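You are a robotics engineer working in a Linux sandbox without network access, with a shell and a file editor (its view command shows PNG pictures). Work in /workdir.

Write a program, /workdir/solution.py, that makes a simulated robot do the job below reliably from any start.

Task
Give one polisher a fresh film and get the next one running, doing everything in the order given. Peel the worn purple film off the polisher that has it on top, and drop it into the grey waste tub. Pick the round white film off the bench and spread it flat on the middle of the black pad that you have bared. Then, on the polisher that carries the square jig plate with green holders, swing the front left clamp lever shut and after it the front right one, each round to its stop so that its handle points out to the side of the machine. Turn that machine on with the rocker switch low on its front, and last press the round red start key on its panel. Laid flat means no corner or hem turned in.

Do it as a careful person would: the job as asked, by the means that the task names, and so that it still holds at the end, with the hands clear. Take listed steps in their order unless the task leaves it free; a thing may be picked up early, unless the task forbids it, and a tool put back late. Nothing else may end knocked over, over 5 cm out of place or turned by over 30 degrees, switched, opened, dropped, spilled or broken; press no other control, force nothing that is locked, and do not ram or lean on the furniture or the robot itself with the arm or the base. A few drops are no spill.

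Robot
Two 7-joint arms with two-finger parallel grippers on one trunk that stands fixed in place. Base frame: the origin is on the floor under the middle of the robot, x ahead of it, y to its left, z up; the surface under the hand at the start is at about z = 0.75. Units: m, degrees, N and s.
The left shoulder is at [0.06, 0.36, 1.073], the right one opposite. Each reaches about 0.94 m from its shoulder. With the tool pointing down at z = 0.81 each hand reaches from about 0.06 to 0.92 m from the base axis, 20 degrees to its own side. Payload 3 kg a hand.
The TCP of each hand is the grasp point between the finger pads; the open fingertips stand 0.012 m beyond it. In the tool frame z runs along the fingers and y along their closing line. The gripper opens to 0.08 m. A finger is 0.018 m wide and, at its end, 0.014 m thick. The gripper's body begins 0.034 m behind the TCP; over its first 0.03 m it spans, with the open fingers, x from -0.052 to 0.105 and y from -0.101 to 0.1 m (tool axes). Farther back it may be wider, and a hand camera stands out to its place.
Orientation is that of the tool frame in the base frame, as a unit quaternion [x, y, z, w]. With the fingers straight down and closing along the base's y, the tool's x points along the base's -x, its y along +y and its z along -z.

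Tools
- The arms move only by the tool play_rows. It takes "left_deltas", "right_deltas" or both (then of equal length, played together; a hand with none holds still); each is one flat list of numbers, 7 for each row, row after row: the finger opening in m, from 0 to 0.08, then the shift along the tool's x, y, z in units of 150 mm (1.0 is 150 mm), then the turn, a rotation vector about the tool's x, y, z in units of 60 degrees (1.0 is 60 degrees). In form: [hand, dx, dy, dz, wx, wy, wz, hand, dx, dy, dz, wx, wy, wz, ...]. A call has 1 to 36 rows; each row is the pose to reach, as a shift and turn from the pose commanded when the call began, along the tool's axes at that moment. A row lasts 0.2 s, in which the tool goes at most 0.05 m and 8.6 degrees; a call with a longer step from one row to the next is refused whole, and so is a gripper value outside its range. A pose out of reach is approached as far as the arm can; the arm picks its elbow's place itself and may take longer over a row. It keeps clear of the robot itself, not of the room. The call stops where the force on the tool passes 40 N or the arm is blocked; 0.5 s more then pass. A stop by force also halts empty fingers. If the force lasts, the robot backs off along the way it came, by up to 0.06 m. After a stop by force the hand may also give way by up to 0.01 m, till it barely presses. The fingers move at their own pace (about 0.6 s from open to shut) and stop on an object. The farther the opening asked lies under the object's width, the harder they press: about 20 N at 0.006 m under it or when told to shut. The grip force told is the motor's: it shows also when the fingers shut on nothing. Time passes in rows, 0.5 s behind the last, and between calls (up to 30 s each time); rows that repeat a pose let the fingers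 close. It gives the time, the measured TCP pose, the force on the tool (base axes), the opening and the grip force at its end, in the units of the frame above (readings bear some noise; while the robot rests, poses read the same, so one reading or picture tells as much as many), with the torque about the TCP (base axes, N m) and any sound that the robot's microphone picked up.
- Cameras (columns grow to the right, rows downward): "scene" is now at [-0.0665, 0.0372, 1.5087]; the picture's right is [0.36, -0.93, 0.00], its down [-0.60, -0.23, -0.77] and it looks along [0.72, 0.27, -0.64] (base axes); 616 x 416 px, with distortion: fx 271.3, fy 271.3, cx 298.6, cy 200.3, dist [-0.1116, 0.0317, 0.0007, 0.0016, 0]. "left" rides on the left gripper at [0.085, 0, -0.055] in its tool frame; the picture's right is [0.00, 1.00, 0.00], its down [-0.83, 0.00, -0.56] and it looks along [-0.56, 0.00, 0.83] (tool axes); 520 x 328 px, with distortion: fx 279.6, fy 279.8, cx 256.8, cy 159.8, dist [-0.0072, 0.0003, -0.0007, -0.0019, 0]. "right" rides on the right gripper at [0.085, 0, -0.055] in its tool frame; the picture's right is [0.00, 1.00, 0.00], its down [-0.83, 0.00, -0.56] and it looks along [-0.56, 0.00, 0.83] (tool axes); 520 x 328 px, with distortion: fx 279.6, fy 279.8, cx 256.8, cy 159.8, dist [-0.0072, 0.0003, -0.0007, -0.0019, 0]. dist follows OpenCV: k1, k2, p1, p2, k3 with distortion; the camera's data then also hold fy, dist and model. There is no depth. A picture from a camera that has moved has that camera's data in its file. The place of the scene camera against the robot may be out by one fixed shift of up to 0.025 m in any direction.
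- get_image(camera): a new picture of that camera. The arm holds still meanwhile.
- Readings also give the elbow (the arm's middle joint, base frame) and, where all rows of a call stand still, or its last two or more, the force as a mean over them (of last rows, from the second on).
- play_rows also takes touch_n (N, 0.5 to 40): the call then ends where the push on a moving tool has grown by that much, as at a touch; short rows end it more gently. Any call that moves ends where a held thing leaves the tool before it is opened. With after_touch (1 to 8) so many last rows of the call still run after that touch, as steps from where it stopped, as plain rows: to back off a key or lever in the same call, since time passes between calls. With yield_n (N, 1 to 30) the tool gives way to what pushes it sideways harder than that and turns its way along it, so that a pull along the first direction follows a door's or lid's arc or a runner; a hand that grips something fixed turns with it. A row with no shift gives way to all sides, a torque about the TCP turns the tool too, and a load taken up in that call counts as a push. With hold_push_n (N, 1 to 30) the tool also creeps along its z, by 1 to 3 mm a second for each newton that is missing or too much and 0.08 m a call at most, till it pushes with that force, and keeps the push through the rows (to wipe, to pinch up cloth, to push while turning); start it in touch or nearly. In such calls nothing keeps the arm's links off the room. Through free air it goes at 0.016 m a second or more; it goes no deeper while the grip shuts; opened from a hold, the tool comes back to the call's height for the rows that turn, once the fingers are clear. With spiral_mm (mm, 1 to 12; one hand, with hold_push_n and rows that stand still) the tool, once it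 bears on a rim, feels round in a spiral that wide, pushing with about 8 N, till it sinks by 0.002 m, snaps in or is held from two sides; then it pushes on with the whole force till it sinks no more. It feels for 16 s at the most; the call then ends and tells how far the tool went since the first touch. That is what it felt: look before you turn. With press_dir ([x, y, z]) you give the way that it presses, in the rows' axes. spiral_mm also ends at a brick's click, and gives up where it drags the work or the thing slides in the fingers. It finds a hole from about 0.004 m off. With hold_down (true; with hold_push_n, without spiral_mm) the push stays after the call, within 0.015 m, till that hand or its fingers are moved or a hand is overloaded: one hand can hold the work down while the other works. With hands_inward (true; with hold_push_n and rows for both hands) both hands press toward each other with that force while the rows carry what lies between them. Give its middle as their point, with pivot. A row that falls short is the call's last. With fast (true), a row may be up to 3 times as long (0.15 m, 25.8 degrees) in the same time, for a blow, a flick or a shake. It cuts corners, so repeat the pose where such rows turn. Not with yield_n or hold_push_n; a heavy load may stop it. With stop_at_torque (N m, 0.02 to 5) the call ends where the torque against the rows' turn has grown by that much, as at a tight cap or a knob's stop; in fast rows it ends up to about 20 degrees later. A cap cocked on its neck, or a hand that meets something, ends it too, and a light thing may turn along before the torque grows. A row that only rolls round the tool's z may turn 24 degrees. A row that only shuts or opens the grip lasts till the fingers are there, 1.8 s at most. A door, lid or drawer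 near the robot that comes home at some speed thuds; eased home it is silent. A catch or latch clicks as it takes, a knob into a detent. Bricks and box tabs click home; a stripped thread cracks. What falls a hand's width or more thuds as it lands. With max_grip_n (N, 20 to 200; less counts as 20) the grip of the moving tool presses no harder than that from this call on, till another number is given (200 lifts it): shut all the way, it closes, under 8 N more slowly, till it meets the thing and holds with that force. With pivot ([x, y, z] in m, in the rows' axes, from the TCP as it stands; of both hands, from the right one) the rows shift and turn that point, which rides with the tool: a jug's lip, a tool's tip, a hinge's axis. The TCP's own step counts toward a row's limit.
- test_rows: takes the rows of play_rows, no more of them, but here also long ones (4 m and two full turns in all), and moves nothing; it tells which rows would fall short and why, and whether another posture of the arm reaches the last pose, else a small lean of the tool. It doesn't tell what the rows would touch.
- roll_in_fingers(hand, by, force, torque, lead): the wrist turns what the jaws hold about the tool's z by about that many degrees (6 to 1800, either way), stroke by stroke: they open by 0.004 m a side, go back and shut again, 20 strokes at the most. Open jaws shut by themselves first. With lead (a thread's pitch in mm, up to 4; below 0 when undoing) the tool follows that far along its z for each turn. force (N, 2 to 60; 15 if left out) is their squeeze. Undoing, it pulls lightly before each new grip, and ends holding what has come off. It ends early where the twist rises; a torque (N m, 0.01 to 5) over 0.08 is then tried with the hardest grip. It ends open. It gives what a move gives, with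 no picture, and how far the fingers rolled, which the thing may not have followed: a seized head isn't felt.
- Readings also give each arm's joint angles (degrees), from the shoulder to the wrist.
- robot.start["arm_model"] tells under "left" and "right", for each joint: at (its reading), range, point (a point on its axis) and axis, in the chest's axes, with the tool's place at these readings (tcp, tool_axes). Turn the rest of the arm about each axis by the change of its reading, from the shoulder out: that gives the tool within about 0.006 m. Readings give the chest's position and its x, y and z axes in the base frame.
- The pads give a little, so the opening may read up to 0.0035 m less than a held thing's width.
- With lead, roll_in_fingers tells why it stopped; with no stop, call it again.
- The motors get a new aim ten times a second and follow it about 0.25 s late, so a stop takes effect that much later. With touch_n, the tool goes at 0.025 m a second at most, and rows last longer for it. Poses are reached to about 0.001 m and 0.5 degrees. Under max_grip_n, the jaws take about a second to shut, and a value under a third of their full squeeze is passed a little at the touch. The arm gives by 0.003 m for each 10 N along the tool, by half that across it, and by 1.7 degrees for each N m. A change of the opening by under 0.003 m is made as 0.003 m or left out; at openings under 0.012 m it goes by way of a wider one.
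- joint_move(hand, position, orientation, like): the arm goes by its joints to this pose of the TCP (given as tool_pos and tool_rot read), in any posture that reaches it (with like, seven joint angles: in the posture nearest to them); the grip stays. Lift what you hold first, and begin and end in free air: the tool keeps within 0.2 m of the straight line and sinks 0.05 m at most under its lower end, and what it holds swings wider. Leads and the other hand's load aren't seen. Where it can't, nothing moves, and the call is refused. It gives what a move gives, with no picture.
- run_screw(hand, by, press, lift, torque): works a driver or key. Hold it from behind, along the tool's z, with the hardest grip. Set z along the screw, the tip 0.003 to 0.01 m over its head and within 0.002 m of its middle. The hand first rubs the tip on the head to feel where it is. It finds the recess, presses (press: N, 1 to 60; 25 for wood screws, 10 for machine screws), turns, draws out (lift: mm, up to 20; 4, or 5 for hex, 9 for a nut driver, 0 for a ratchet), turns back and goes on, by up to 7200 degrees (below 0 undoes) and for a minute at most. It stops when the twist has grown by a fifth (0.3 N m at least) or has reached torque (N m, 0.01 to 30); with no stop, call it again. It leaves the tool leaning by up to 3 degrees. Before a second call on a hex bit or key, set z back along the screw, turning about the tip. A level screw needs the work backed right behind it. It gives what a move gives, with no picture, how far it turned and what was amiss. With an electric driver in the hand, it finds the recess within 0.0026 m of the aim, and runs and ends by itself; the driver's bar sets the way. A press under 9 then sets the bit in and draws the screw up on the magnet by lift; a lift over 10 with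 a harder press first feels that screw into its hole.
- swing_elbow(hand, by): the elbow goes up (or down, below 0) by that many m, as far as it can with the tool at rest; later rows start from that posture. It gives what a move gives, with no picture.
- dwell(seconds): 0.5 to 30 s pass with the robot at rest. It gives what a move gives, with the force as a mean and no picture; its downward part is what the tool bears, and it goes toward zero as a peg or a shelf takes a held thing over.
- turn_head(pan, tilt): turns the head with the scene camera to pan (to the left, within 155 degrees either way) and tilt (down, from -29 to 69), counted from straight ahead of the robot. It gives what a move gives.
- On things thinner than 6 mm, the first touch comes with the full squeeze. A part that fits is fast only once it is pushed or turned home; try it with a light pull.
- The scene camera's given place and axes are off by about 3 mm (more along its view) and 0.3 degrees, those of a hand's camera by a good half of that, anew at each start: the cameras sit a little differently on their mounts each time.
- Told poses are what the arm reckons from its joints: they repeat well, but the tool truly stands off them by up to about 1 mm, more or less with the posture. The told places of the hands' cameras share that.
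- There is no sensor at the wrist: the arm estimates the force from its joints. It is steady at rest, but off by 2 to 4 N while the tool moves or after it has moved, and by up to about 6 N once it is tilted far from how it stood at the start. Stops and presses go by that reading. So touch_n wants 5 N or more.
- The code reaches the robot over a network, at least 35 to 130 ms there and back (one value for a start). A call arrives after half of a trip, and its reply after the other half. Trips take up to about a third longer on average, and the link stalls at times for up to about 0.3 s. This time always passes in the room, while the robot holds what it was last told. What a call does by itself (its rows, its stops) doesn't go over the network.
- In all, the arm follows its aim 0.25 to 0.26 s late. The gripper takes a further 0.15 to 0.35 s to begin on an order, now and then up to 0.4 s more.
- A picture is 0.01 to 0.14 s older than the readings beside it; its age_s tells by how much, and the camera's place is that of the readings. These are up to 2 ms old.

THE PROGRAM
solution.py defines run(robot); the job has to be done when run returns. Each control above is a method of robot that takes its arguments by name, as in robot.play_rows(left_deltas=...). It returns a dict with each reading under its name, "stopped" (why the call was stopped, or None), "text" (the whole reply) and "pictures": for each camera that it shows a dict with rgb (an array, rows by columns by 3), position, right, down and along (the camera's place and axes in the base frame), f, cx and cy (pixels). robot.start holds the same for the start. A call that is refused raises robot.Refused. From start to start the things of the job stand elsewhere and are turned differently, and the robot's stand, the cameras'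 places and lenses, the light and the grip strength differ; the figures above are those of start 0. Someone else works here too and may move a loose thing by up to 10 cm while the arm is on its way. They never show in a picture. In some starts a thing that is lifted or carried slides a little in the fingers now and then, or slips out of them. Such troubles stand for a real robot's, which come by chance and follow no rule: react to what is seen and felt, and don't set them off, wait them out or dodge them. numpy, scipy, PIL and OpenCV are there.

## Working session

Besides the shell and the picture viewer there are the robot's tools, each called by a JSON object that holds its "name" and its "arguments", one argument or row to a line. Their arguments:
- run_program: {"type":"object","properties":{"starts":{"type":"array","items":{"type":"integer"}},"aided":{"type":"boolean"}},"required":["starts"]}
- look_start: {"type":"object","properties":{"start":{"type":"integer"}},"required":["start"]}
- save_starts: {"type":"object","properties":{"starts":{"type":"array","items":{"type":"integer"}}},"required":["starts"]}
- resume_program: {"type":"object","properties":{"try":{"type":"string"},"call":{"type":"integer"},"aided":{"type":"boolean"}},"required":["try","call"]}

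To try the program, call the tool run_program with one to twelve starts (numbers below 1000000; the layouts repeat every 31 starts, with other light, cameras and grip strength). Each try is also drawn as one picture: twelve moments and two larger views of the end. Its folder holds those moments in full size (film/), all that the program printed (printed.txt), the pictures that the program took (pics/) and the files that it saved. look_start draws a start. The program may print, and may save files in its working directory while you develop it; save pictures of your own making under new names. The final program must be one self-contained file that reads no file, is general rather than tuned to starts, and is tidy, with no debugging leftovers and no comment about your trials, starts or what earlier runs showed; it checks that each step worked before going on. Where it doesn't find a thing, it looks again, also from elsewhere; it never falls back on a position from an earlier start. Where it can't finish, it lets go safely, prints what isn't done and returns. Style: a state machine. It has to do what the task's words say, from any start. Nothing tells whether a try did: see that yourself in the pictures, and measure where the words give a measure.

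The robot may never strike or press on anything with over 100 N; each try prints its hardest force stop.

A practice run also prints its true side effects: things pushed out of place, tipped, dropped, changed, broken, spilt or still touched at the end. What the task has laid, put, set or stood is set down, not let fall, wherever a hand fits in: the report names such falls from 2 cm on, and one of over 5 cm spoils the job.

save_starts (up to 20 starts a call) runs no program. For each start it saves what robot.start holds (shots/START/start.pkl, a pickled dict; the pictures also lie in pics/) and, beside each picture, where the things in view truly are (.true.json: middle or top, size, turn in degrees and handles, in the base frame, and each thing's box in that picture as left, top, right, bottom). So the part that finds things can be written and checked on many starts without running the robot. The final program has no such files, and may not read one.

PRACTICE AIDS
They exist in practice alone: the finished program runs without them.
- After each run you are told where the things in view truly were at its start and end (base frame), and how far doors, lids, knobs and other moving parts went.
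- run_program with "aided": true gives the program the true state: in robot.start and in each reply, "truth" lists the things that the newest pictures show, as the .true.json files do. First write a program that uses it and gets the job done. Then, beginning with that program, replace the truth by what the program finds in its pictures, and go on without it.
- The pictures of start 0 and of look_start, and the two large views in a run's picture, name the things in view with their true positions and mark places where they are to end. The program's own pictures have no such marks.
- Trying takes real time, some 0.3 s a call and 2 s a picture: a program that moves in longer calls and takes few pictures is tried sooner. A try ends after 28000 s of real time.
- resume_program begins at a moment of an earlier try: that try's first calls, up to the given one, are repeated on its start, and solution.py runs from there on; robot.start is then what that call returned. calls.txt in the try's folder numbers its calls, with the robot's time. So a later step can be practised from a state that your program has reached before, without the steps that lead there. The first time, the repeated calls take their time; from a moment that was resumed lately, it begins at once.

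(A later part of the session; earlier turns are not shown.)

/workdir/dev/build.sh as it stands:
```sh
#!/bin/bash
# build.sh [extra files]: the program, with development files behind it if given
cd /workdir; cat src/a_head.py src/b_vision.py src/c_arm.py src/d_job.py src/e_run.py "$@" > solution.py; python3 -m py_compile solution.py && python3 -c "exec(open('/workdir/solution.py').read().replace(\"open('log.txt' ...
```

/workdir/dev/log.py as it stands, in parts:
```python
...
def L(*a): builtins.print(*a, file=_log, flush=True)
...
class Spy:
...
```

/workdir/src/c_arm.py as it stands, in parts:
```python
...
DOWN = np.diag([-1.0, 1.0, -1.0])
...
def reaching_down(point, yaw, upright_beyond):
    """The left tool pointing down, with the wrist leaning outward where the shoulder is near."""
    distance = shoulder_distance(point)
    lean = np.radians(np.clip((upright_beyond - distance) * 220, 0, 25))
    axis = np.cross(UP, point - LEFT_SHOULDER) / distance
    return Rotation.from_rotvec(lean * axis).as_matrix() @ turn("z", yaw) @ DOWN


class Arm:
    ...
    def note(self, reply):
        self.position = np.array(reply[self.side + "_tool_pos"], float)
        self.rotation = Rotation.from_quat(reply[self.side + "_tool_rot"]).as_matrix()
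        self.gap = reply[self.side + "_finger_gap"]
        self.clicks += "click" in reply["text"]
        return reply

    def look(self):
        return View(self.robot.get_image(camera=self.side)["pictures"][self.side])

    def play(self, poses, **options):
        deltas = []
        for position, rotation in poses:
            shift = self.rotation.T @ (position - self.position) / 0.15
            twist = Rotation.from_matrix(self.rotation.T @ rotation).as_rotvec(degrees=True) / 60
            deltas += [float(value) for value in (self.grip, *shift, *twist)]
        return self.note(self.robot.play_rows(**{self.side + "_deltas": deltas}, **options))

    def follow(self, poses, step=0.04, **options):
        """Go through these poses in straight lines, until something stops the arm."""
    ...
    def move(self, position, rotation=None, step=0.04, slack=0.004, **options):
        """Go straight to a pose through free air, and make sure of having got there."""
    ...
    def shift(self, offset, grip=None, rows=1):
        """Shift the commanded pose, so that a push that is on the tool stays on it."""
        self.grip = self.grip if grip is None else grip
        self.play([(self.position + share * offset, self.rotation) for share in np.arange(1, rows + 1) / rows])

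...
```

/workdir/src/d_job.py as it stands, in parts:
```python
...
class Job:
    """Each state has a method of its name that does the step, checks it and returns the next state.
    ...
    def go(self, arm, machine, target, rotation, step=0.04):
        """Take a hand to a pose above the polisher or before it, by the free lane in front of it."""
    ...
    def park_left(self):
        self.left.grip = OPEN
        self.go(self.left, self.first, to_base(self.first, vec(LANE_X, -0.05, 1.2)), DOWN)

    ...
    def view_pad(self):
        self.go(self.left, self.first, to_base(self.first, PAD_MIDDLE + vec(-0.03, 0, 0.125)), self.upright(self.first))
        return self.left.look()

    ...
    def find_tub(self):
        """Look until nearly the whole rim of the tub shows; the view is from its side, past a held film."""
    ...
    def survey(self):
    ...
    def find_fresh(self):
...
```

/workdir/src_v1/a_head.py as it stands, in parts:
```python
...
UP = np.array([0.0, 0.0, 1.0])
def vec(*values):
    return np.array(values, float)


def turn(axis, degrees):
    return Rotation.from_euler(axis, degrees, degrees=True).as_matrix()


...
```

```bash
cd /workdir; cat > dev/x6.py <<'E'
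def run(robot):
    spy = Spy(robot); spy.verbose = False; job = Job(spy); job.survey(); job.find_tub(); job.find_fresh(); a = job.left
    c = job.film
    def st(tag): L('X', tag, [int(q) for q in spy.last['left_joint angles']], spy.last['left_elbow'], a.position, 'lean %.1f' % np.degrees(np.arcsin(-a.rotation[0, 2])))
    above = vec(c[0], c[1], 0.95); job.go(a, job.first, above, reaching_down(above, 0, 0.36)); st('above')
    r = a.note(spy.swing_elbow(hand='left', by=-0.28)); st('swung')
    def goto(z, lean):
        r = a.follow([(vec(c[0], c[1], z), turn('y', lean) @ DOWN)], 0.02); st('z%.3f l%d' % (z, lean))
        extra = {k: v for k, v in r.items() if k not in ('text', 'truth', 'pictures', 'clock', 'head pan, tilt') and not k.startswith(('left', 'right', 'chest')) and v}
        if extra: L('   ', extra)
    for z, lean in ((0.9, 20), (0.85, 15), (0.8, 15), (0.8, 10), (0.8, 5), (0.8, 0), (0.78, 0), (0.775, 0)):
        goto(z, lean)
    def touch(lean, depth, yaw=0, roll=0):
        R = turn('z', yaw) @ turn('y', lean) @ turn('x', roll) @ DOWN
        h = 0.0012 + 0.012 * np.cos(np.radians(lean)) + 0.009 * abs(np.sin(np.radians(lean)))
        try:
            a.move(c + (h + 0.01) * UP, R, step=0.01)
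        except Trouble as e: return 'unreachable'
        free = spy.last['left_ft_force'][2]
        r = a.play([(c + (h + z) * UP, R) for z in (0.007, 0.004, 0.001, -depth, -depth)])
        s = 'z%.1f %.0f%s' % ((a.position[2] - 0.75 - h) * 1e3, r['left_ft_force'][2] - free, '!' if r['stopped'] else '')
        for n in range(2):
            r = a.play([(a.position, a.rotation)] * 3)
            s += ' STOP' if r['stopped'] else ' %.1f/%.0f' % (r['left_mean force'][2] - free, r['left_ft_force'][2] - free)
        a.shift(0.015 * UP, rows=2)
        return s
    for lean in (12, 8, 4, 0):
        L('X lean', lean, ' | '.join(touch(lean, d) for d in (0.001, 0.002, 0.003))); st('touched')
    goto(0.8, 12); goto(0.9, 20)
    a.look()
    job.view_pad(); st('pad')
    job.park_left(); st('park')
    a.note(spy.swing_elbow(hand='left', by=0.4)); st('back')
E
dev/build.sh dev/log.py dev/x6.py
```

```text
built
```

{"name": "run_program", "arguments": {
  "starts": [2,22],
  "aided": true
}}

```text
start 2: the program ran to its end; ended at 120 s after 90 calls; force stops 10, the hardest at 40 N; side effects: none; picture: runs/025_start2/film.png
truly, at the start (base frame, m): polishing film middle [0.612, 0.419, 1.019], its own corners [[0.567, 0.464, 1.019], [0.567, 0.374, 1.019], [0.657, 0.374, 1.019], [0.657, 0.464, 1.019]], 100% lying open; waste water tub middle [0.309, 0.083, 0.8], turned 88.0 degrees; polishing film middle [0.34, 0.4, 0.75], its own corners [[0.295, 0.445, 0.75], [0.295, 0.355, 0.75], [0.385, 0.355, 0.75], [0.385, 0.445, 0.75]], 100% lying open; first polisher pad seat top [0.612, 0.419, 1.019], turned -90.0 degrees; front left clamp lever middle [0.508, 0.014, 1.043], turned to 115.0 degrees (shut 0.0, open 115.0); front right clamp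 lever middle [0.502, -0.162, 1.043], turned to 115.0 degrees (shut 0.0, open 115.0); mains switch middle [0.439, -0.152, 0.785], turned to -12.0 degrees (shut -12.0, open 12.0); start key middle [0.459, -0.125, 0.87], slid to -0.0 (shut 0.0, open 0.001); green-holder polishing jig middle [0.611, -0.072, 1.029], turned -91.0 degrees; front right clamp lever middle [0.497, 0.324, 1.043], turned to 112.0 degrees (shut 0.0, open 115.0); back right clamp lever middle [0.713, 0.326, 1.043], turned to 115.0 degrees (shut 0.0, open 115.0); platen middle [0.618, -0.069, 1.008], turned to 0.0 degrees (shut 0.0, open 360.0); rubber polishing pad middle [0.612, 0.419, 1.016], turned -90.0 degrees; front left clamp lever middle [0.501, 0.501, 1.043], turned to 115.0 degrees (shut 0.0, open 115.0); platen middle [0.612, 0.419, 1.008], turned to -0.0 degrees (shut 0.0, open 360.0); back right clamp lever middle [0.701, -0.181, 1.043], turned to 0.0 degrees (shut 0.0, open 115.0)
truly, at the end (base frame, m): polishing film middle [0.612, 0.419, 1.019], its own corners [[0.567, 0.464, 1.019], [0.567, 0.374, 1.019], [0.657, 0.374, 1.019], [0.657, 0.464, 1.019]], 100% lying open; waste water tub middle [0.309, 0.083, 0.8], turned 88.0 degrees; polishing film middle [0.355, 0.387, 0.75], its own corners [[0.311, 0.432, 0.75], [0.31, 0.342, 0.75], [0.4, 0.342, 0.75], [0.4, 0.431, 0.75]], 100% lying open; first polisher pad seat top [0.612, 0.419, 1.019], turned -90.0 degrees; front left clamp lever middle [0.508, 0.014, 1.043], turned to 115.0 degrees (shut 0.0, open 115.0); front right clamp lever middle [0.502, -0.162, 1.043], turned to 115.0 degrees (shut 0.0, open 115.0); mains switch middle [0.439, -0.152, 0.785], turned to -12.0 degrees (shut -12.0, open 12.0); start key middle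 [0.459, -0.125, 0.87], slid to -0.0 (shut 0.0, open 0.001); front right clamp lever middle [0.497, 0.324, 1.043], turned to 112.0 degrees (shut 0.0, open 115.0); front left clamp lever middle [0.501, 0.501, 1.043], turned to 115.0 degrees (shut 0.0, open 115.0); rubber polishing pad middle [0.612, 0.419, 1.016], turned -90.0 degrees; platen middle [0.612, 0.419, 1.008], turned to -0.0 degrees (shut 0.0, open 360.0); start key middle [0.454, 0.362, 0.87], slid to -0.0 (shut 0.0, open 0.001); back right clamp lever middle [0.713, 0.326, 1.043], turned to 115.0 degrees (shut 0.0, open 115.0); bottle cap middle [0.56, -0.505, 0.902], turned -70.0 degrees; front left clamp lever middle [0.667, -0.765, 1.043], turned to 115.0 degrees (shut 0.0, open 115.0)
truly, parts that move: front left clamp lever turns from 0 (shut) to 115 (open) degrees: 115 at the start, 115 to 115 on the way, 115 at the end; front right clamp lever turns from 0 (shut) to 115 (open) degrees: 115 at the start, 115 to 115 on the way, 115 at the end; mains switch turns from -12 (shut) to 12 (open) degrees: -12 at the start, -12 to -12 on the way, -12 at the end; start key slides from 0 (shut) to 1 (open) mm: -0 at the start, -0 to -0 on the way, -0 at the end; front right clamp lever turns from 0 (shut) to 115 (open) degrees: 112 at the start, 112 to 112 on the way, 112 at the end; back right clamp lever turns from 0 (shut) to 115 (open) degrees: 115 at the start, 115 to 115 on the way, 115 at the end; platen turns from 0 (shut) to 360 (open) degrees: 0 at the start, 0 to 0 on the way, 0 at the end; front left clamp lever turns from 0 (shut) to 115 (open) degrees: 115 at the start, 115 to 115 on the way, 115 at the end

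start 22: the program crashed; ended at 47 s after 40 calls; force stops 0; side effects: polisher clamp fr is still touched; picture: runs/025_start22/film.png
truly, at the start (base frame, m): polishing film middle [0.562, 0.469, 1.019], its own corners [[0.517, 0.514, 1.019], [0.517, 0.424, 1.019], [0.607, 0.424, 1.019], [0.607, 0.514, 1.019]], 100% lying open; waste water tub middle [0.265, 0.184, 0.8], turned -104.0 degrees; polishing film middle [0.29, 0.45, 0.75], its own corners [[0.245, 0.495, 0.75], [0.245, 0.405, 0.75], [0.335, 0.405, 0.75], [0.335, 0.495, 0.75]], 100% lying open; first polisher pad seat top [0.562, 0.469, 1.019], turned -90.0 degrees; front left clamp lever middle [0.458, 0.064, 1.043], turned to 115.0 degrees (shut 0.0, open 115.0); front right clamp lever middle [0.452, -0.112, 1.043], turned to 115.0 degrees (shut 0.0, open 115.0); mains switch middle [0.389, -0.102, 0.785], turned to -12.0 degrees (shut -12.0, open 12.0); start key middle [0.409, -0.075, 0.87], slid to -0.0 (shut 0.0, open 0.001); front right clamp lever middle [0.447, 0.374, 1.043], turned to 112.0 degrees (shut 0.0, open 115.0); front left clamp lever middle [0.451, 0.551, 1.043], turned to 115.0 degrees (shut 0.0, open 115.0); rubber polishing pad middle [0.562, 0.469, 1.016], turned -90.0 degrees; platen middle [0.562, 0.469, 1.008], turned to -0.0 degrees (shut 0.0, open 360.0); back right clamp lever middle [0.663, 0.376, 1.043], turned to 115.0 degrees (shut 0.0, open 115.0); back left clamp lever middle [0.66, 0.553, 1.043], turned to 115.0 degrees (shut 0.0, open 115.0); green-holder polishing jig middle [0.561, -0.022, 1.029], turned -91.0 degrees; back right clamp lever middle [0.651, -0.131, 1.043], turned to 0.0 degrees (shut 0.0, open 115.0)
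truly, at the end (base frame, m): polishing film middle [0.562, 0.469, 1.019], its own corners [[0.517, 0.514, 1.019], [0.517, 0.424, 1.019], [0.607, 0.424, 1.019], [0.607, 0.514, 1.019]], 100% lying open; waste water tub middle [0.265, 0.184, 0.8], turned -104.0 degrees; polishing film middle [0.29, 0.45, 0.75], its own corners [[0.245, 0.495, 0.75], [0.245, 0.405, 0.75], [0.335, 0.405, 0.75], [0.335, 0.495, 0.75]], 100% lying open; first polisher pad seat top [0.562, 0.469, 1.019], turned -90.0 degrees; front left clamp lever middle [0.458, 0.064, 1.043], turned to 115.0 degrees (shut 0.0, open 115.0); front right clamp lever middle [0.452, -0.112, 1.043], turned to 115.0 degrees (shut 0.0, open 115.0); mains switch middle [0.389, -0.102, 0.785], turned to -12.0 degrees (shut -12.0, open 12.0); start key middle [0.409, -0.075, 0.87], slid to -0.0 (shut 0.0, open 0.001); start key middle [0.404, 0.412, 0.87], slid to -0.0 (shut 0.0, open 0.001); mains switch middle [0.384, 0.384, 0.785], turned to 12.0 degrees (shut -12.0, open 12.0); masking tape roll middle [0.444, 0.273, 0.76], turned -60.0 degrees; first fibre polisher middle [0.53, 0.466, 0.912], turned -90.0 degrees; front right clamp lever middle [0.447, 0.375, 1.043], turned to 115.0 degrees (shut 0.0, open 115.0); platen middle [0.562, 0.469, 1.008], turned to 0.0 degrees (shut 0.0, open 360.0); rubber polishing pad middle [0.562, 0.469, 1.016], turned -90.0 degrees; front left clamp lever middle [0.617, -0.715, 1.043], turned to 115.0 degrees (shut 0.0, open 115.0)
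truly, parts that move: front left clamp lever turns from 0 (shut) to 115 (open) degrees: 115 at the start, 115 to 115 on the way, 115 at the end; front right clamp lever turns from 0 (shut) to 115 (open) degrees: 115 at the start, 115 to 115 on the way, 115 at the end; mains switch turns from -12 (shut) to 12 (open) degrees: -12 at the start, -12 to -12 on the way, -12 at the end; start key slides from 0 (shut) to 1 (open) mm: -0 at the start, -0 to -0 on the way, -0 at the end; front right clamp lever turns from 0 (shut) to 115 (open) degrees: 112 at the start, 112 to 115 on the way, 115 at the end; front left clamp lever turns from 0 (shut) to 115 (open) degrees: 115 at the start, 115 to 115 on the way, 115 at the end; platen turns from 0 (shut) to 360 (open) degrees: -0 at the start, -0 to -0 on the way, 0 at the end; back right clamp lever turns from 0 (shut) to 115 (open) degrees: 115 at the start, 115 to 115 on the way, 115 at the end
Traceback (most recent call last):
  File "solution.py", line 813, in run
    job.view_pad(); st('pad')
    ~~~~~~~~~~~~^^
  File "solution.py", line 422, in view_pad
    self.go(self.left, self.first, to_base(self.first, PAD_MIDDLE + vec(-0.03, 0, 0.125)), self.upright(self.first))
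    ~~~~~~~^^^^^^^^^^^^^^^^^^^^^^^^^^^^^^^^^^^^^^^^^^^^^^^^^^^^^^^^^^^^^^^^^^^^^^^^^^^^^^^^^^^^^^^^^^^^^^^^^^^^^^^^^
  File "solution.py", line 399, in go
    arm.move(point, reaching_down(point, machine[3], 0.33), step, slack=0.015)
    ~~~~~~~~^^^^^^^^^^^^^^^^^^^^^^^^^^^^^^^^^^^^^^^^^^^^^^^^^^^^^^^^^^^^^^^^^^
  File "solution.py", line 273, in move
    raise Trouble(f"the {self.side} hand met something on its way")
<run_path>.Trouble: the left hand met something on its way
```

```bash
cd /workdir; for r in runs/025_*; do echo $r; grep -v image $r/log.txt | cut -c1-330; done
```

```text
runs/025_start2
STATE survey t=0
  FIT PANEL [ 0.6055  0.4179  0.     -0.1043] match 0.99 
  FIT TUB [ 0.3101  0.0822  0.85   87.6053] match 0.92 err [ 1.1 -0.8] yaw -0.4
STATE find_fresh t=10
  FIT FILM [0.341  0.4003 0.75   0.    ] match 0.98 err [1.  0.3]
X above [-3, -26, -4, 162, -2, 61, -6] [-0.008, 0.363, 1.3921] [0.3402 0.4004 0.9514] lean 16.9
X swung [66, -84, -73, 155, -58, 102, 44] [0.0088, 0.6779, 1.1279] [0.3411 0.4004 0.9507] lean 16.7
X z0.900 l20 [68, -77, -81, 156, -63, 96, 44] [0.024, 0.674, 1.1541] [0.3406 0.4007 0.9005] lean 20.0
X z0.850 l15 [66, -78, -90, 159, -76, 89, 45] [0.013, 0.6769, 1.135] [0.341  0.3999 0.8498] lean 14.9
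X z0.800 l15 [69, -78, -100, 158, -84, 85, 45] [0.026, 0.681, 1.1229] [0.3413 0.401  0.7998] lean 14.9
X z0.800 l10 [86, -14, -105, 166, -42, 25, 22] [0.132, 0.466, 1.373] [0.3409 0.3996 0.8005] lean 10.3
X z0.800 l5 [103, -4, -119, 171, -27, 12, 11] [0.1449, 0.408, 1.385] [0.3408 0.4007 0.7994] lean 4.8
X z0.800 l0 [103, -4, -119, 171, -27, 12, 11] [0.1449, 0.408, 1.385] [0.3408 0.4007 0.7994] lean 4.8
X z0.780 l0 [140, -10, -164, 168, -62, 3, 37] [0.1789, 0.431, 1.3679] [0.3414 0.4003 0.7802] lean -0.0
X z0.775 l0 [138, -12, -164, 166, -68, 3, 41] [0.1851, 0.4409, 1.3639] [0.3409 0.4003 0.7756] lean -0.1
X lean 12 z1.3 2! STOP 2.1/0 | z0.1 4! -0.2/-0 -0.2/-0 | z0.5 0! 1.8/1 0.9/1
X touched [115, -13, -133, 165, -37, 21, 19] [0.1681, 0.448, 1.368] [0.3406 0.3996 0.7799] lean 11.9
X lean 8 z0.5 3! 3.6/3 3.0/3 | z0.8 2! 4.8/4 2.6/2 | z0.6 0! 7.8/-1 3.4/0
X touched [110, -14, -132, 166, -50, 17, 28] [0.163, 0.4639, 1.365] [0.3416 0.3999 0.7792] lean 7.7
X lean 4 z0.1 1 4.0/4 4.0/0 | z0.0 -2! -1.4/-2 -1.7/-2 | z0.1 3! 2.2/1 1.0/1
X touched [109, -15, -134, 166, -61, 14, 35] [0.162, 0.4699, 1.363] [0.3407 0.4012 0.7787] lean 4.1
X lean 0 z0.1 3 2.7/2 2.7/2 | z-0.0 20 11.3/24 13.3/23 | z0.3 0! 1.9/-1 -0.4/-1
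X touched [107, -17, -135, 165, -78, 12, 48] [0.1589, 0.4858, 1.3581] [0.3409 0.4002 0.7782] lean 0.1
X z0.800 l12 [106, -5, -118, 167, -19, 22, 6] [0.1492, 0.408, 1.3829] [0.3415 0.3997 0.8001] lean 12.0
    {'stops so far': '10, the hardest at 40 N'}
X z0.900 l20 [121, 27, -122, 162, 23, 57, -25] [0.065, 0.2339, 1.3741] [0.3406 0.4002 0.8996] lean 19.9
    {'stops so far': '10, the hardest at 40 N'}
X pad [106, 13, -117, 114, 12, 72, -16] [0.12, 0.3039, 1.3892] [0.5833 0.4215 1.143 ] lean 0.3
X park [127, 55, -147, 136, 26, 93, -31] [-0.0391, 0.158, 1.31] [0.3776 0.3687 1.2003] lean 0.3
X back [151, 46, -161, 138, 13, 87, -16] [-0.083, 0.252, 1.3459] [0.3774 0.3692 1.2   ] lean 0.3
runs/025_start22
STATE survey t=0
  FIT PANEL [0.5557 0.4686 0.     0.1065] match 0.99 
  FIT TUB [ 0.2658  0.1839  0.85   76.1176] match 0.94 err [ 0.8 -0.1] yaw 0.1
STATE find_fresh t=9
  FIT FILM [0.2911 0.451  0.75   0.    ] match 0.98 err [1.1 1. ]
X above [-12, -28, -9, 163, -4, 69, -17] [-0.018, 0.3581, 1.3899] [0.2907 0.451  0.95  ] lean 22.9
X swung [-95, -87, 73, 156, 53, 108, -77] [0.1701, 0.0548, 1.1119] [0.2914 0.4507 0.9496] lean 22.9
X z0.900 l20 [-90, -84, 77, 160, 57, 100, -72] [0.143, 0.0481, 1.1231] [0.2909 0.4508 0.9246] lean 21.4
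    {'stopped': 'stopped in row 3 (left hand): the arm was blocked; the commanded pose is now the measured one', 'stops so far': 1, 'stopped in row 3 (left hand)': 'the arm was blocked; the commanded pose is now the measured one'}
X z0.850 l15 [-90, -83, 77, 160, 58, 99, -72] [0.142, 0.048, 1.125] [0.2925 0.451  0.9224] lean 20.8
    {'stopped': 'stopped in row 2 (left hand): the arm was blocked (forearm on something outside); the commanded pose is now the measured one', 'stops so far': 2, 'stopped in row 2 (left hand)': 'the arm was blocked (forearm on something outside); the commanded pose is now the measured one'}
X z0.800 l15 [-89, -82, 78, 160, 58, 98, -71] [0.1391, 0.048, 1.13] [0.2944 0.4503 0.9191] lean 20.1
    {'stopped': 'stopped in row 2 (left hand): the arm was blocked; the commanded pose is now the measured one', 'stops so far': 3, 'stopped in row 2 (left hand)': 'the arm was blocked; the commanded pose is now the measured one'}
X z0.800 l10 [-88, -82, 78, 161, 60, 97, -71] [0.135, 0.0471, 1.1302] [0.2977 0.4496 0.914 ] lean 18.6
    {'stopped': 'stopped in row 2 (left hand): the arm was blocked (forearm on something outside); the commanded pose is now the measured one', 'stops so far': 4, 'stopped in row 2 (left hand)': 'the arm was blocked (forearm on something outside); the commanded pose is now the measured one'}
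X z0.800 l5 [-88, -82, 79, 161, 62, 96, -71] [0.133, 0.0469, 1.131] [0.3011 0.4491 0.9106] lean 17.4
    {'stopped': 'stopped in row 2 (left hand): the arm was blocked (forearm on something outside); the commanded pose is now the measured one', 'stops so far': 5, 'stopped in row 2 (left hand)': 'the arm was blocked (forearm on something outside); the commanded pose is now the measured one'}
X z0.800 l0 [-87, -82, 79, 162, 63, 95, -70] [0.1301, 0.046, 1.1301] [0.3042 0.4489 0.9073] lean 16.2
    {'stopped': 'stopped in row 2 (left hand): the arm was blocked (forearm on something outside); the commanded pose is now the measured one', 'hardest press of base, trunk or arm so far': '33 N', 'stops so far': 6, 'stopped in row 2 (left hand)': 'the arm was blocked (forearm on something outside); the commanded pose is now th
X z0.780 l0 [-87, -82, 80, 162, 65, 94, -70] [0.1291, 0.0459, 1.1308] [0.3081 0.4492 0.9047] lean 15.1
    {'stopped': 'stopped in row 2 (left hand): the arm was blocked (forearm on something outside); the commanded pose is now the measured one', 'hardest press of base, trunk or arm so far': '33 N', 'stops so far': 7, 'stopped in row 2 (left hand)': 'the arm was blocked (forearm on something outside); the commanded pose is now th
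X z0.775 l0 [-87, -81, 80, 162, 66, 93, -70] [0.1281, 0.0459, 1.133] [0.3114 0.4486 0.9023] lean 13.8
    {'stopped': 'stopped in row 2 (left hand): the arm was blocked (forearm on something outside); the commanded pose is now the measured one', 'hardest press of base, trunk or arm so far': '33 N', 'stops so far': 8, 'stopped in row 2 (left hand)': 'the arm was blocked (forearm on something outside); the commanded pose is now th
X lean 12 unreachable | unreachable | unreachable
X touched [-87, -80, 81, 162, 69, 91, -70] [0.127, 0.0472, 1.1371] [0.3217 0.4472 0.8971] lean 11.2
X lean 8 unreachable | unreachable | unreachable
X touched [-84, -80, 79, 163, 70, 90, -69] [0.1131, 0.045, 1.1411] [0.3276 0.4383 0.9007] lean 9.6
X lean 4 unreachable | unreachable | unreachable
X touched [-83, -79, 85, 165, 77, 86, -69] [0.106, 0.0431, 1.1388] [0.3252 0.4379 0.8725] lean 7.6
X lean 0 unreachable | unreachable | z0.2 12 12.0/8 11.5/11
X touched [-83, -75, 111, 171, 109, 72, -75] [0.1002, 0.0391, 1.1212] [0.2911 0.4507 0.7743] lean -0.1
X z0.800 l12 [-85, -78, 103, 166, 88, 79, -70] [0.1181, 0.0421, 1.118] [0.2909 0.4517 0.8004] lean 12.1
    {'hardest press of base, trunk or arm so far': '46 N', 'stops so far': 19}
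X z0.900 l20 [-83, -79, 92, 166, 74, 84, -68] [0.1081, 0.0412, 1.126] [0.29   0.451  0.8494] lean 15.7
    {'stopped': 'stopped in row 4 (left hand): the arm was blocked; the commanded pose is now the measured one', 'hardest press of base, trunk or arm so far': '46 N', 'stops so far': 20, 'stopped in row 4 (left hand)': 'the arm was blocked; the commanded pose is now the measured one'}
```

View /workdir/runs/025_start22/film.png

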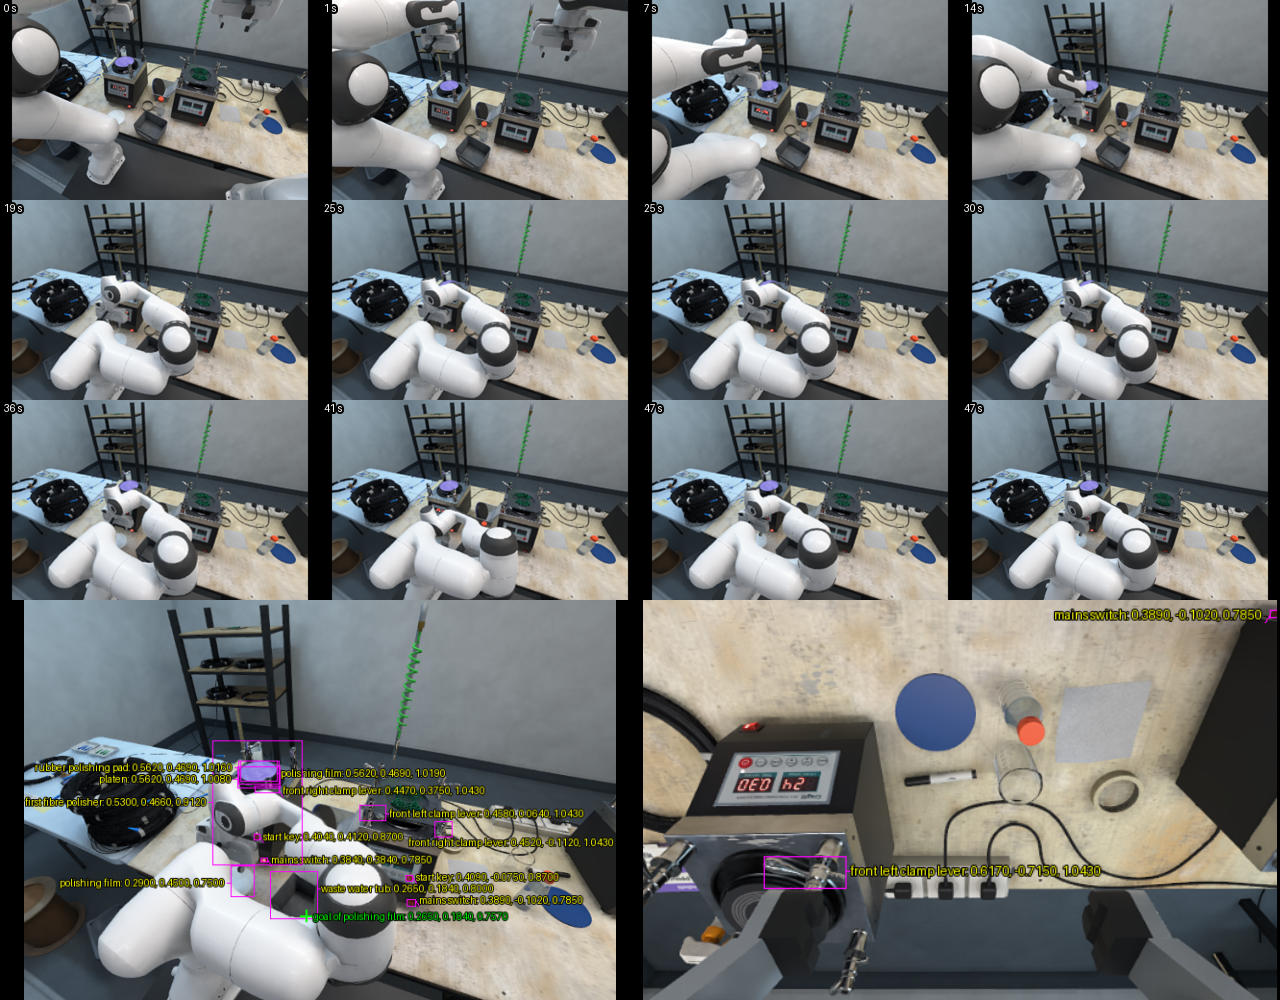

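```bash
cd /workdir; awk '/STATE pick/{p=1} /STATE lay/{p=0} p' runs/020_start22/log.txt | cut -c1-230 | grep -v image | head -120; for r in runs/023_*; do echo $r; grep '^X' $r/log.txt | cut -c1-250; done
```

```text
STATE pick t=52
   36 l n6  [0.2911, 0.4523, 0.9006] F [1.0, -1.3, 1.1] g 0.0798 q [-12, -24, -10, 170, -5, 52, -17]    film [0.29, 0.45, 0.75] top 0.750 c [0, 0, 0, 0] o 1.00
   37 l n7  [0.291, 0.4508, 0.7999] F [-1.1, 0.9, 0.0] g 0.0798 q [-94, -26, 101, 172, 86, 25, -78]    film [0.29, 0.45, 0.75] top 0.750 c [0, 0, 0, 0] o 1.00
  FIT FILM [0.2924 0.4512 0.75   0.    ] match 0.97 err [2.4 1.2]
   39 l n5  [0.2925, 0.4512, 0.7672] F [-0.9, 1.9, -0.4] g 0.0798 q [-109, -33, 118, 167, 99, 29, -88]    film [0.29, 0.45, 0.75] top 0.750 c [0, 0, 0, 0] o 1.00
   40 l n3  [0.2926, 0.4514, 0.7663] F [-0.7, 1.8, -0.1] g 0.0798 q [-110, -33, 118, 167, 100, 29, -88]    film [0.29, 0.45, 0.75] top 0.750 c [0, 0, 0, 0] o 1.00
   41 l n3  [0.2926, 0.4514, 0.7654] F [-0.6, 2.0, 0.2] g 0.0798 q [-110, -34, 119, 167, 100, 29, -88]    film [0.29, 0.45, 0.75] top 0.750 c [0, 0, 0, 0] o 1.00
   42 l n3  [0.2926, 0.4516, 0.7642] F [-0.6, 2.3, 0.1] g 0.0798 q [-110, -34, 119, 167, 100, 30, -88]    film [0.29, 0.45, 0.75] top 0.750 c [0, 0, 0, 0] o 1.00
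   43 l n3  [0.2924, 0.4515, 0.7634] F [-0.4, 2.1, 0.4] g 0.0798 q [-110, -34, 119, 167, 101, 30, -88]    film [0.29, 0.45, 0.75] top 0.750 c [0, 0, 0, 0] o 1.00
   44 l n3  [0.2923, 0.4515, 0.7633] F [0.3, 1.7, 8.2] g 0.0798 q [-110, -34, 119, 167, 101, 30, -88]    film [0.29, 0.45, 0.75] top 0.750 c [0, 0, 0, 0] o 1.00
   45 l n3  [0.2921, 0.4514, 0.7633] F [0.4, -2.3, 14.1] g 0.08 q [-110, -34, 119, 167, 101, 30, -88]    film [0.29, 0.451, 0.75] top 0.750 c [0, 0, 0, 0] o 1.00
   46 l n1  [0.2919, 0.4522, 0.7637] F [0.1, 1.0, 0.2] g 0.0678 q [-110, -34, 119, 167, 100, 30, -88]  STOP stopped in row 1 (left hand): the force on the tool passed its limit a  film [0.29, 0.451, 0.75] top 0.750 c [0, 0, 0, 0] 
   47 l n1  [0.292, 0.4523, 0.7637] F [0.0, 1.3, -0.1] g 0.0558 q [-110, -34, 119, 167, 100, 30, -88]    film [0.29, 0.451, 0.75] top 0.750 c [0, 0, 0, 0] o 1.00
   48 l n1  [0.292, 0.4523, 0.7637] F [0.0, 1.4, 0.0] g 0.0428 q [-110, -34, 119, 167, 100, 30, -88]    film [0.29, 0.451, 0.75] top 0.750 c [0, 0, 0, 0] o 1.00
   49 l n1  [0.2923, 0.4522, 0.7689] F [-0.4, 1.8, -0.1] g 0.0318 q [-109, -33, 117, 167, 98, 29, -87]    film [0.29, 0.451, 0.75] top 0.750 c [0, 0, 0, 0] o 1.00
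   50 l n5  [0.2924, 0.4512, 0.8003] F [0.0, 1.3, 0.0] g 0.0318 q [-95, -24, 101, 172, 83, 23, -77]    film [0.29, 0.451, 0.75] top 0.750 c [0, 0, 0, 0] o 1.00
  FIT FILM [0.2922 0.4528 0.75   0.    ] match 0.93 err [2.2 1.8]
STATE find_fresh t=73
   52 l n5  [0.3268, 0.4503, 0.9307] F [-0.5, 0.5, -0.4] g 0.08 q [-73, -51, 62, 164, 46, 67, -54]    film [0.29, 0.451, 0.75] top 0.750 c [0, 0, 0, 0] o 1.00
   53 l n6  [0.3272, 0.3892, 1.0795] F [-0.2, 1.1, -1.0] g 0.08 q [-67, -62, 49, 147, 28, 99, -43]    film [0.29, 0.451, 0.75] top 0.750 c [0, 0, 0, 0] o 1.00
  FIT FILM [0.2901 0.4524 0.75   0.    ] match 0.98 err [0.1 1.4]
STATE pick t=76
   55 l n6  [0.2904, 0.4519, 0.9002] F [0.9, 0.7, 0.6] g 0.08 q [-76, -46, 65, 166, 43, 67, -55]    film [0.29, 0.451, 0.75] top 0.750 c [0, 0, 0, 0] o 1.00
   56 l n7  [0.2906, 0.4522, 0.7999] F [0.4, 0.4, -0.1] g 0.08 q [-95, -25, 101, 172, 85, 24, -77]    film [0.29, 0.451, 0.75] top 0.750 c [0, 0, 0, 0] o 1.00
  FIT FILM [0.2922 0.4527 0.75   0.    ] match 0.97 err [2.2 1.7]
   58 l n5  [0.2922, 0.4528, 0.767] F [0.6, 0.8, -0.4] g 0.08 q [-110, -33, 118, 167, 99, 29, -87]    film [0.29, 0.451, 0.75] top 0.750 c [0, 0, 0, 0] o 1.00
   59 l n3  [0.2924, 0.4527, 0.7662] F [0.6, 0.6, -0.4] g 0.08 q [-111, -33, 119, 167, 99, 29, -87]    film [0.29, 0.451, 0.75] top 0.750 c [0, 0, 0, 0] o 1.00
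   60 l n3  [0.2923, 0.4527, 0.7651] F [0.7, 0.5, -0.2] g 0.08 q [-111, -33, 119, 167, 99, 29, -88]    film [0.29, 0.451, 0.75] top 0.750 c [0, 0, 0, 0] o 1.00
   61 l n3  [0.2924, 0.4526, 0.7641] F [1.0, 0.6, 0.0] g 0.08 q [-111, -33, 119, 167, 100, 29, -88]    film [0.29, 0.451, 0.75] top 0.750 c [0, 0, 0, 0] o 1.00
   62 l n3  [0.292, 0.4527, 0.7632] F [1.0, 0.9, 0.4] g 0.08 q [-111, -34, 119, 167, 100, 29, -88]    film [0.29, 0.451, 0.75] top 0.750 c [0, 0, 0, 0] o 1.00
   63 l n3  [0.292, 0.4527, 0.7632] F [1.0, 0.5, 4.7] g 0.08 q [-111, -34, 120, 167, 100, 29, -88]    film [0.29, 0.451, 0.75] top 0.750 c [0, 0, 0, 0] o 1.00
   64 l n3  [0.2918, 0.4528, 0.7631] F [-0.2, -4.5, 21.9] g 0.08 q [-111, -34, 120, 167, 100, 29, -88]    film [0.29, 0.452, 0.75] top 0.750 c [0, 0, 0, 0] o 1.00
   65 l n1  [0.2919, 0.4532, 0.7634] F [1.8, 0.5, -0.6] g 0.0672 q [-111, -34, 119, 167, 100, 29, -88]  STOP stopped in row 1 (left hand): the force on the tool passed its limit a  film [0.29, 0.456, 0.75] top 0.750 c [0, 0, 0, 0]
   66 l n1  [0.2918, 0.4533, 0.7635] F [1.8, 0.4, -1.0] g 0.0542 q [-111, -34, 119, 167, 100, 29, -88]    film [0.29, 0.45, 0.75] top 0.750 c [0, 0, 0, 0] o 1.00
   67 l n1  [0.2918, 0.4533, 0.7635] F [1.8, 0.5, -1.1] g 0.0416 q [-111, -34, 119, 167, 100, 29, -88]    film [0.29, 0.444, 0.75] top 0.750 c [0, 0, 0, 0] o 1.00
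   68 l n1  [0.2917, 0.4534, 0.7691] F [1.7, 0.7, -1.8] g 0.0316 q [-110, -32, 118, 167, 98, 28, -87]    film [0.29, 0.444, 0.75] top 0.750 c [0, 0, 0, 0] o 1.00
   69 l n5  [0.2921, 0.4527, 0.7996] F [1.6, 1.0, -1.0] g 0.0316 q [-97, -23, 101, 172, 83, 22, -76]    film [0.29, 0.444, 0.75] top 0.750 c [0, 0, 0, 0] o 1.00
  FIT FILM [0.2927 0.4457 0.75   0.    ] match 0.91 err [2.7 1.7]
STATE find_fresh t=96
   71 l n5  [0.3282, 0.452, 0.9307] F [0.6, 0.3, -0.3] g 0.08 q [-73, -50, 62, 164, 45, 66, -53]    film [0.29, 0.444, 0.75] top 0.750 c [0, 0, 0, 0] o 1.00
   72 l n6  [0.3265, 0.3887, 1.0799] F [1.3, 1.0, -0.6] g 0.08 q [-66, -62, 48, 148, 28, 99, -43]    film [0.29, 0.444, 0.75] top 0.750 c [0, 0, 0, 0] o 1.00
  FIT FILM [0.2909 0.4455 0.75   0.    ] match 0.98 err [0.9 1.5]
STATE pick t=99
   74 l n6  [0.2906, 0.4447, 0.9005] F [0.0, -0.9, 0.8] g 0.08 q [-75, -46, 65, 167, 43, 67, -54]    film [0.29, 0.444, 0.75] top 0.750 c [0, 0, 0, 0] o 1.00
   75 l n7  [0.2905, 0.4466, 0.7995] F [0.0, 1.5, 0.1] g 0.08 q [-92, -29, 100, 172, 87, 28, -76]    film [0.29, 0.444, 0.75] top 0.750 c [0, 0, 0, 0] o 1.00
  FIT FILM [0.2927 0.4459 0.75   0.    ] match 0.97 err [2.7 1.9]
   77 l n5  [0.2929, 0.4458, 0.7675] F [-0.1, 1.5, 0.9] g 0.08 q [-106, -35, 117, 168, 99, 31, -85]    film [0.29, 0.444, 0.75] top 0.750 c [0, 0, 0, 0] o 1.00
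   78 l n3  [0.2928, 0.4455, 0.7664] F [-0.1, 1.5, 0.5] g 0.08 q [-106, -35, 117, 167, 99, 31, -85]    film [0.29, 0.444, 0.75] top 0.750 c [0, 0, 0, 0] o 1.00
   79 l n3  [0.2931, 0.4454, 0.7653] F [-0.2, 1.8, 0.7] g 0.08 q [-106, -35, 117, 167, 100, 31, -85]    film [0.29, 0.444, 0.75] top 0.750 c [0, 0, 0, 0] o 1.00
   80 l n3  [0.293, 0.4455, 0.7645] F [0.1, 1.5, 0.5] g 0.08 q [-107, -36, 118, 167, 100, 31, -85]    film [0.29, 0.444, 0.75] top 0.750 c [0, 0, 0, 0] o 1.00
   81 l n3  [0.2927, 0.4454, 0.7633] F [0.0, 1.5, 0.6] g 0.08 q [-107, -36, 118, 167, 100, 32, -85]    film [0.29, 0.444, 0.75] top 0.750 c [0, 0, 0, 0] o 1.00
   82 l n3  [0.2926, 0.4449, 0.763] F [-3.2, -2.0, 16.6] g 0.08 q [-107, -36, 118, 167, 101, 32, -85]    film [0.291, 0.446, 0.75] top 0.750 c [0, 0, 0, 0] o 1.00
   83 l n1  [0.2926, 0.4458, 0.763] F [-0.7, 0.4, 11.0] g 0.068 q [-107, -36, 118, 167, 101, 32, -86]    film [0.291, 0.451, 0.75] top 0.750 c [0, 0, 0, 0] o 1.00
   84 l n1  [0.2925, 0.4453, 0.7637] F [0.7, 1.9, 1.1] g 0.0552 q [-107, -36, 118, 167, 100, 32, -85]  STOP stopped in row 1 (left hand): the force on the tool passed its limit a  film [0.29, 0.454, 0.753] top 0.762 c [2, 3, 0, -2
   85 l n1  [0.2924, 0.4451, 0.7631] F [0.6, -0.2, 2.3] g 0.0422 q [-107, -36, 118, 167, 101, 32, -85]  STOP stopped in row 1 (left hand): the force on the tool passed its limit a  film [0.29, 0.454, 0.752] top 0.760 c [0, 4, 1, -
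   86 l n1  [0.2934, 0.4446, 0.7706] F [1.4, 0.4, -0.8] g 0.0322 q [-105, -34, 115, 168, 98, 31, -83]    film [0.291, 0.457, 0.754] top 0.762 c [2, 3, 1, -3] o 1.00
   87 l n4  [0.2926, 0.4464, 0.8002] F [0.4, 0.1, -0.1] g 0.0322 q [-93, -27, 100, 172, 85, 26, -75]    film [0.291, 0.457, 0.754] top 0.762 c [2, 3, 1, -3] o 1.00
  FIT FILM [0.2969 0.458  0.75   0.    ] match 0.76 err [5.9 1. ]
STATE find_fresh t=118
   89 l n5  [0.3271, 0.4463, 0.9297] F [-0.1, 0.7, -0.5] g 0.0796 q [-72, -50, 62, 164, 46, 67, -53]    film [0.291, 0.457, 0.754] top 0.762 c [2, 3, 1, -3] o 1.00
   90 l n6  [0.3273, 0.3885, 1.0806] F [-0.5, 0.0, -0.7] g 0.0796 q [-66, -62, 48, 147, 28, 99, -43]    film [0.291, 0.457, 0.754] top 0.762 c [2, 3, 1, -3] o 1.00
  FIT FILM [0.2916 0.4583 0.75   0.    ] match 0.99 err [0.6 1.3]
STATE pick t=121
   92 l n6  [0.2915, 0.4574, 0.8989] F [0.9, 1.4, 0.2] g 0.0796 q [-77, -44, 64, 167, 43, 65, -55]    film [0.291, 0.457, 0.754] top 0.762 c [2, 3, 1, -3] o 1.00
   93 l n6  [0.291, 0.4586, 0.8008] F [0.0, 1.4, -0.1] g 0.0796 q [-99, -20, 101, 172, 80, 20, -77]    film [0.291, 0.457, 0.754] top 0.762 c [2, 3, 1, -3] o 1.00
  FIT FILM [0.2977 0.4569 0.75   0.    ] match 0.77 err [ 6.7 -0.1]
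   95 l n5  [0.2983, 0.4572, 0.7673] F [-0.1, 1.8, 0.4] g 0.0796 q [-116, -29, 121, 166, 96, 25, -88]    film [0.291, 0.457, 0.754] top 0.762 c [2, 3, 1, -3] o 1.00
   96 l n3  [0.2984, 0.457, 0.7665] F [0.2, 1.6, 0.3] g 0.0796 q [-116, -29, 121, 166, 96, 25, -88]    film [0.291, 0.457, 0.754] top 0.762 c [2, 3, 1, -3] o 1.00
   97 l n3  [0.2983, 0.457, 0.7653] F [0.3, 1.2, 0.5] g 0.0796 q [-116, -30, 122, 166, 97, 25, -88]    film [0.291, 0.457, 0.754] top 0.763 c [2, 3, 1, -3] o 1.00
   98 l n3  [0.2984, 0.4569, 0.7646] F [0.3, 1.2, 0.6] g 0.0796 q [-117, -30, 122, 166, 97, 25, -89]    film [0.292, 0.457, 0.754] top 0.765 c [3, 5, -2, -3] o 1.00
   99 l n3  [0.2984, 0.4571, 0.7634] F [0.8, 1.0, 1.0] g 0.0796 q [-117, -30, 122, 165, 97, 25, -89]    film [0.292, 0.457, 0.754] top 0.765 c [4, 5, -1, -4] o 1.00
  100 l n3  [0.2983, 0.4571, 0.7633] F [0.9, 0.8, 2.9] g 0.0796 q [-117, -31, 122, 165, 97, 25, -89]    film [0.292, 0.457, 0.754] top 0.765 c [4, 3, -3, -4] o 1.00
  101 l n1  [0.2984, 0.4569, 0.7633] F [0.7, 0.8, 1.4] g 0.0668 q [-117, -31, 122, 165, 98, 25, -89]    film [0.291, 0.457, 0.756] top 0.773 c [-6, -6, -6, -5] o 0.98
  102 l n1  [0.2982, 0.4573, 0.7634] F [1.0, 1.7, 2.8] g 0.0548 q [-117, -31, 122, 165, 98, 25, -89]    film [0.291, 0.457, 0.759] top 0.780 c [-9, -9, -8, -7] o 0.87
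  103 l n1  [0.2981, 0.4575, 0.7634] F [1.0, 1.9, 5.4] g 0.0412 q [-117, -31, 122, 165, 98, 25, -89]    film [0.291, 0.458, 0.761] top 0.783 c [-11, -10, -10, -10] o 0.72
  104 l n1  [0.2982, 0.457, 0.7678] F [0.9, 2.2, -0.2] g 0.0322 q [-116, -29, 121, 166, 96, 25, -88]    film [0.291, 0.454, 0.765] top 0.792 c [-13, -13, -13, -12] o 0.73
  105 l n5  [0.2977, 0.4568, 0.8002] F [0.8, 0.4, -1.4] g 0.032 q [-102, -16, 104, 171, 77, 16, -74]    film [0.29, 0.453, 0.795] top 0.825 c [-15, -13, -9, -5] o 0.66
  FIT FILM [0.3073 0.4455 0.75   0.    ] match 0.28 err [17.3 -7.5]
runs/023_start22
X lean 0 yaw 0 z0.7 -1! 0.7/-2 1.1/8 1.1/-0 z0.8 | z0.1 21 8.0/14 STOP 1.0/0 z1.6 | z0.4 -0! 0.2/0 0.1/0 0.1/0 z0.4 [-108, -31, 116, 168, 97, 28, -86]
X lean 3 yaw 0 z-0.2 10 1.0/-1 1.8/9 1.4/-1 z0.2 | z0.0 9 STOP 4.4/14 3.5/4 z-0.2 | z-0.3 20 9.1/-2 9.7/12 9.6/13 z-0.2 [-110, -30, 118, 167, 90, 27, -80]
X lean 8 yaw 0 z0.4 1 STOP 0.8/-1 -1.1/-1 z0.2 | z-0.3 4 4.7/5 4.7/5 4.7/5 z-0.3 | z-0.4 11 11.0/11 11.0/11 11.0/11 z-0.4 [-112, -30, 117, 167, 77, 28, -70]
X lean 15 yaw 0 z-0.3 5 3.7/3 3.9/5 4.1/3 z-0.2 | z-0.5 4 4.2/4 4.2/4 4.2/4 z-0.5 | z-0.4 1! -0.4/-0 -0.5/-1 -0.6/-0 z-0.3 [-111, -30, 115, 166, 62, 31, -58]
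X lean -5 yaw 0 z-0.1 1 0.8/1 0.7/1 0.7/1 z-0.1 | z-0.5 7 5.5/6 5.5/6 5.5/6 z-0.5 | z-0.4 10 10.4/10 10.4/10 10.4/10 z-0.4 [-118, -25, 123, 167, 108, 20, -100]
runs/023_start5
X lean 0 yaw 0 z-0.0 31 STOP 3.3/2 2.7/3 z1.2 | z0.2 -1! -0.5/-1 -0.7/-1 -0.8/-1 z0.1 | z-0.1 2! 0.6/1 0.5/1 0.5/1 z-0.0 [-3, 13, 0, 165, 7, 1, -11]
X lean 3 yaw 0 z-0.3 3 4.0/6 4.3/4 4.2/4 z-0.3 | z-0.2 22 8.8/0 STOP 4.4/4 z-0.2 | z-0.2 27 STOP -0.1/0 -0.6/-1 z-0.1 [0, 12, -3, 164, 6, 6, -11]
X lean 8 yaw 0 z-0.2 11 STOP 1.8/0 0.0/0 z0.9 | z-0.3 42 STOP 1.0/0 0.4/0 z-0.1 | z1.2 0! 1.7/1 1.1/1 1.1/1 z-0.0 [1, 12, -7, 161, 3, 13, -8]
X lean 15 yaw 0 z0.2 -1 0.8/1 0.7/1 0.6/1 z0.1 | z-0.2 33 8.1/37 8.1/1 8.7/1 z0.1 | z-0.0 -1! 0.5/-0 -0.3/-0 -0.3/-0 z0.1 [3, 13, -8, 157, 1, 24, -6]
X lean -5 yaw 0 z-0.1 5 5.9/20 6.2/23 6.2/21 z-0.2 | z0.5 1 STOP -1.1/-1 -1.5/-2 z0.1 | z1.5 2! 4.8/1 4.2/0 4.6/1 z0.6 [-11, 14, 6, 167, 10, -7, -14]
```

```bash
cd /workdir; cat > dev/x7.py <<'E'
def run(robot):
    spy = Spy(robot); spy.verbose = False; job = Job(spy); job.survey(); a = job.left
    def st(tag): L('X', tag, [int(q) for q in spy.last['left_joint angles']], spy.last['left_elbow'], a.position, 'lean %.1f' % np.degrees(np.arcsin(-a.rotation[0, 2])))
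    def jm(p, R, like):
        r = a.note(spy.joint_move(hand='left', position=[float(v) for v in p], orientation=[float(v) for v in Rotation.from_matrix(R).as_quat()], like=like)); st('jm t=%.0f' % r['clock'])
    def goto(p, lean):
        r = a.follow([(p, turn('y', lean) @ DOWN)], 0.02); st('z%.3f l%d' % (p[2], lean))
        extra = {k: v for k, v in r.items() if k not in ('text', 'truth', 'pictures', 'clock', 'head pan, tilt') and not k.startswith(('left', 'right', 'chest')) and v}
        if extra: L('   ', extra)
    park = vec(0.33, 0.42, 1.2)
    a.move(park, DOWN); st('park t=%.0f' % spy.last['clock'])
    for like, down in (([79, -67, -45, 128, -43, 105, 44], 0), ([75, -97, -45, 128, -43, 125, 44], -0.1)):
        jm(park, DOWN, like)
        goto(vec(0.33, 0.45, 1.1), 15); goto(vec(0.33, 0.45, 0.93), 20); goto(vec(0.29, 0.45, 0.8), 28); goto(vec(0.29, 0.45, 0.772), 28)
        if down: a.note(spy.swing_elbow(hand='left', by=down)); st('swung')
        for lean in (24, 21, 18, 15, 12, 9):
            goto(vec(0.29, 0.45, 0.772), lean)
            if spy.last['left_elbow'][2] > 1.25: break
        goto(vec(0.29, 0.45, 0.8), 25); goto(vec(0.33, 0.45, 0.93), 20); goto(park, 0)
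    jm(park, DOWN, [0, -30, 0, 135, 0, 85, 0])
E
dev/build.sh dev/log.py dev/x7.py
```

```text
built
```

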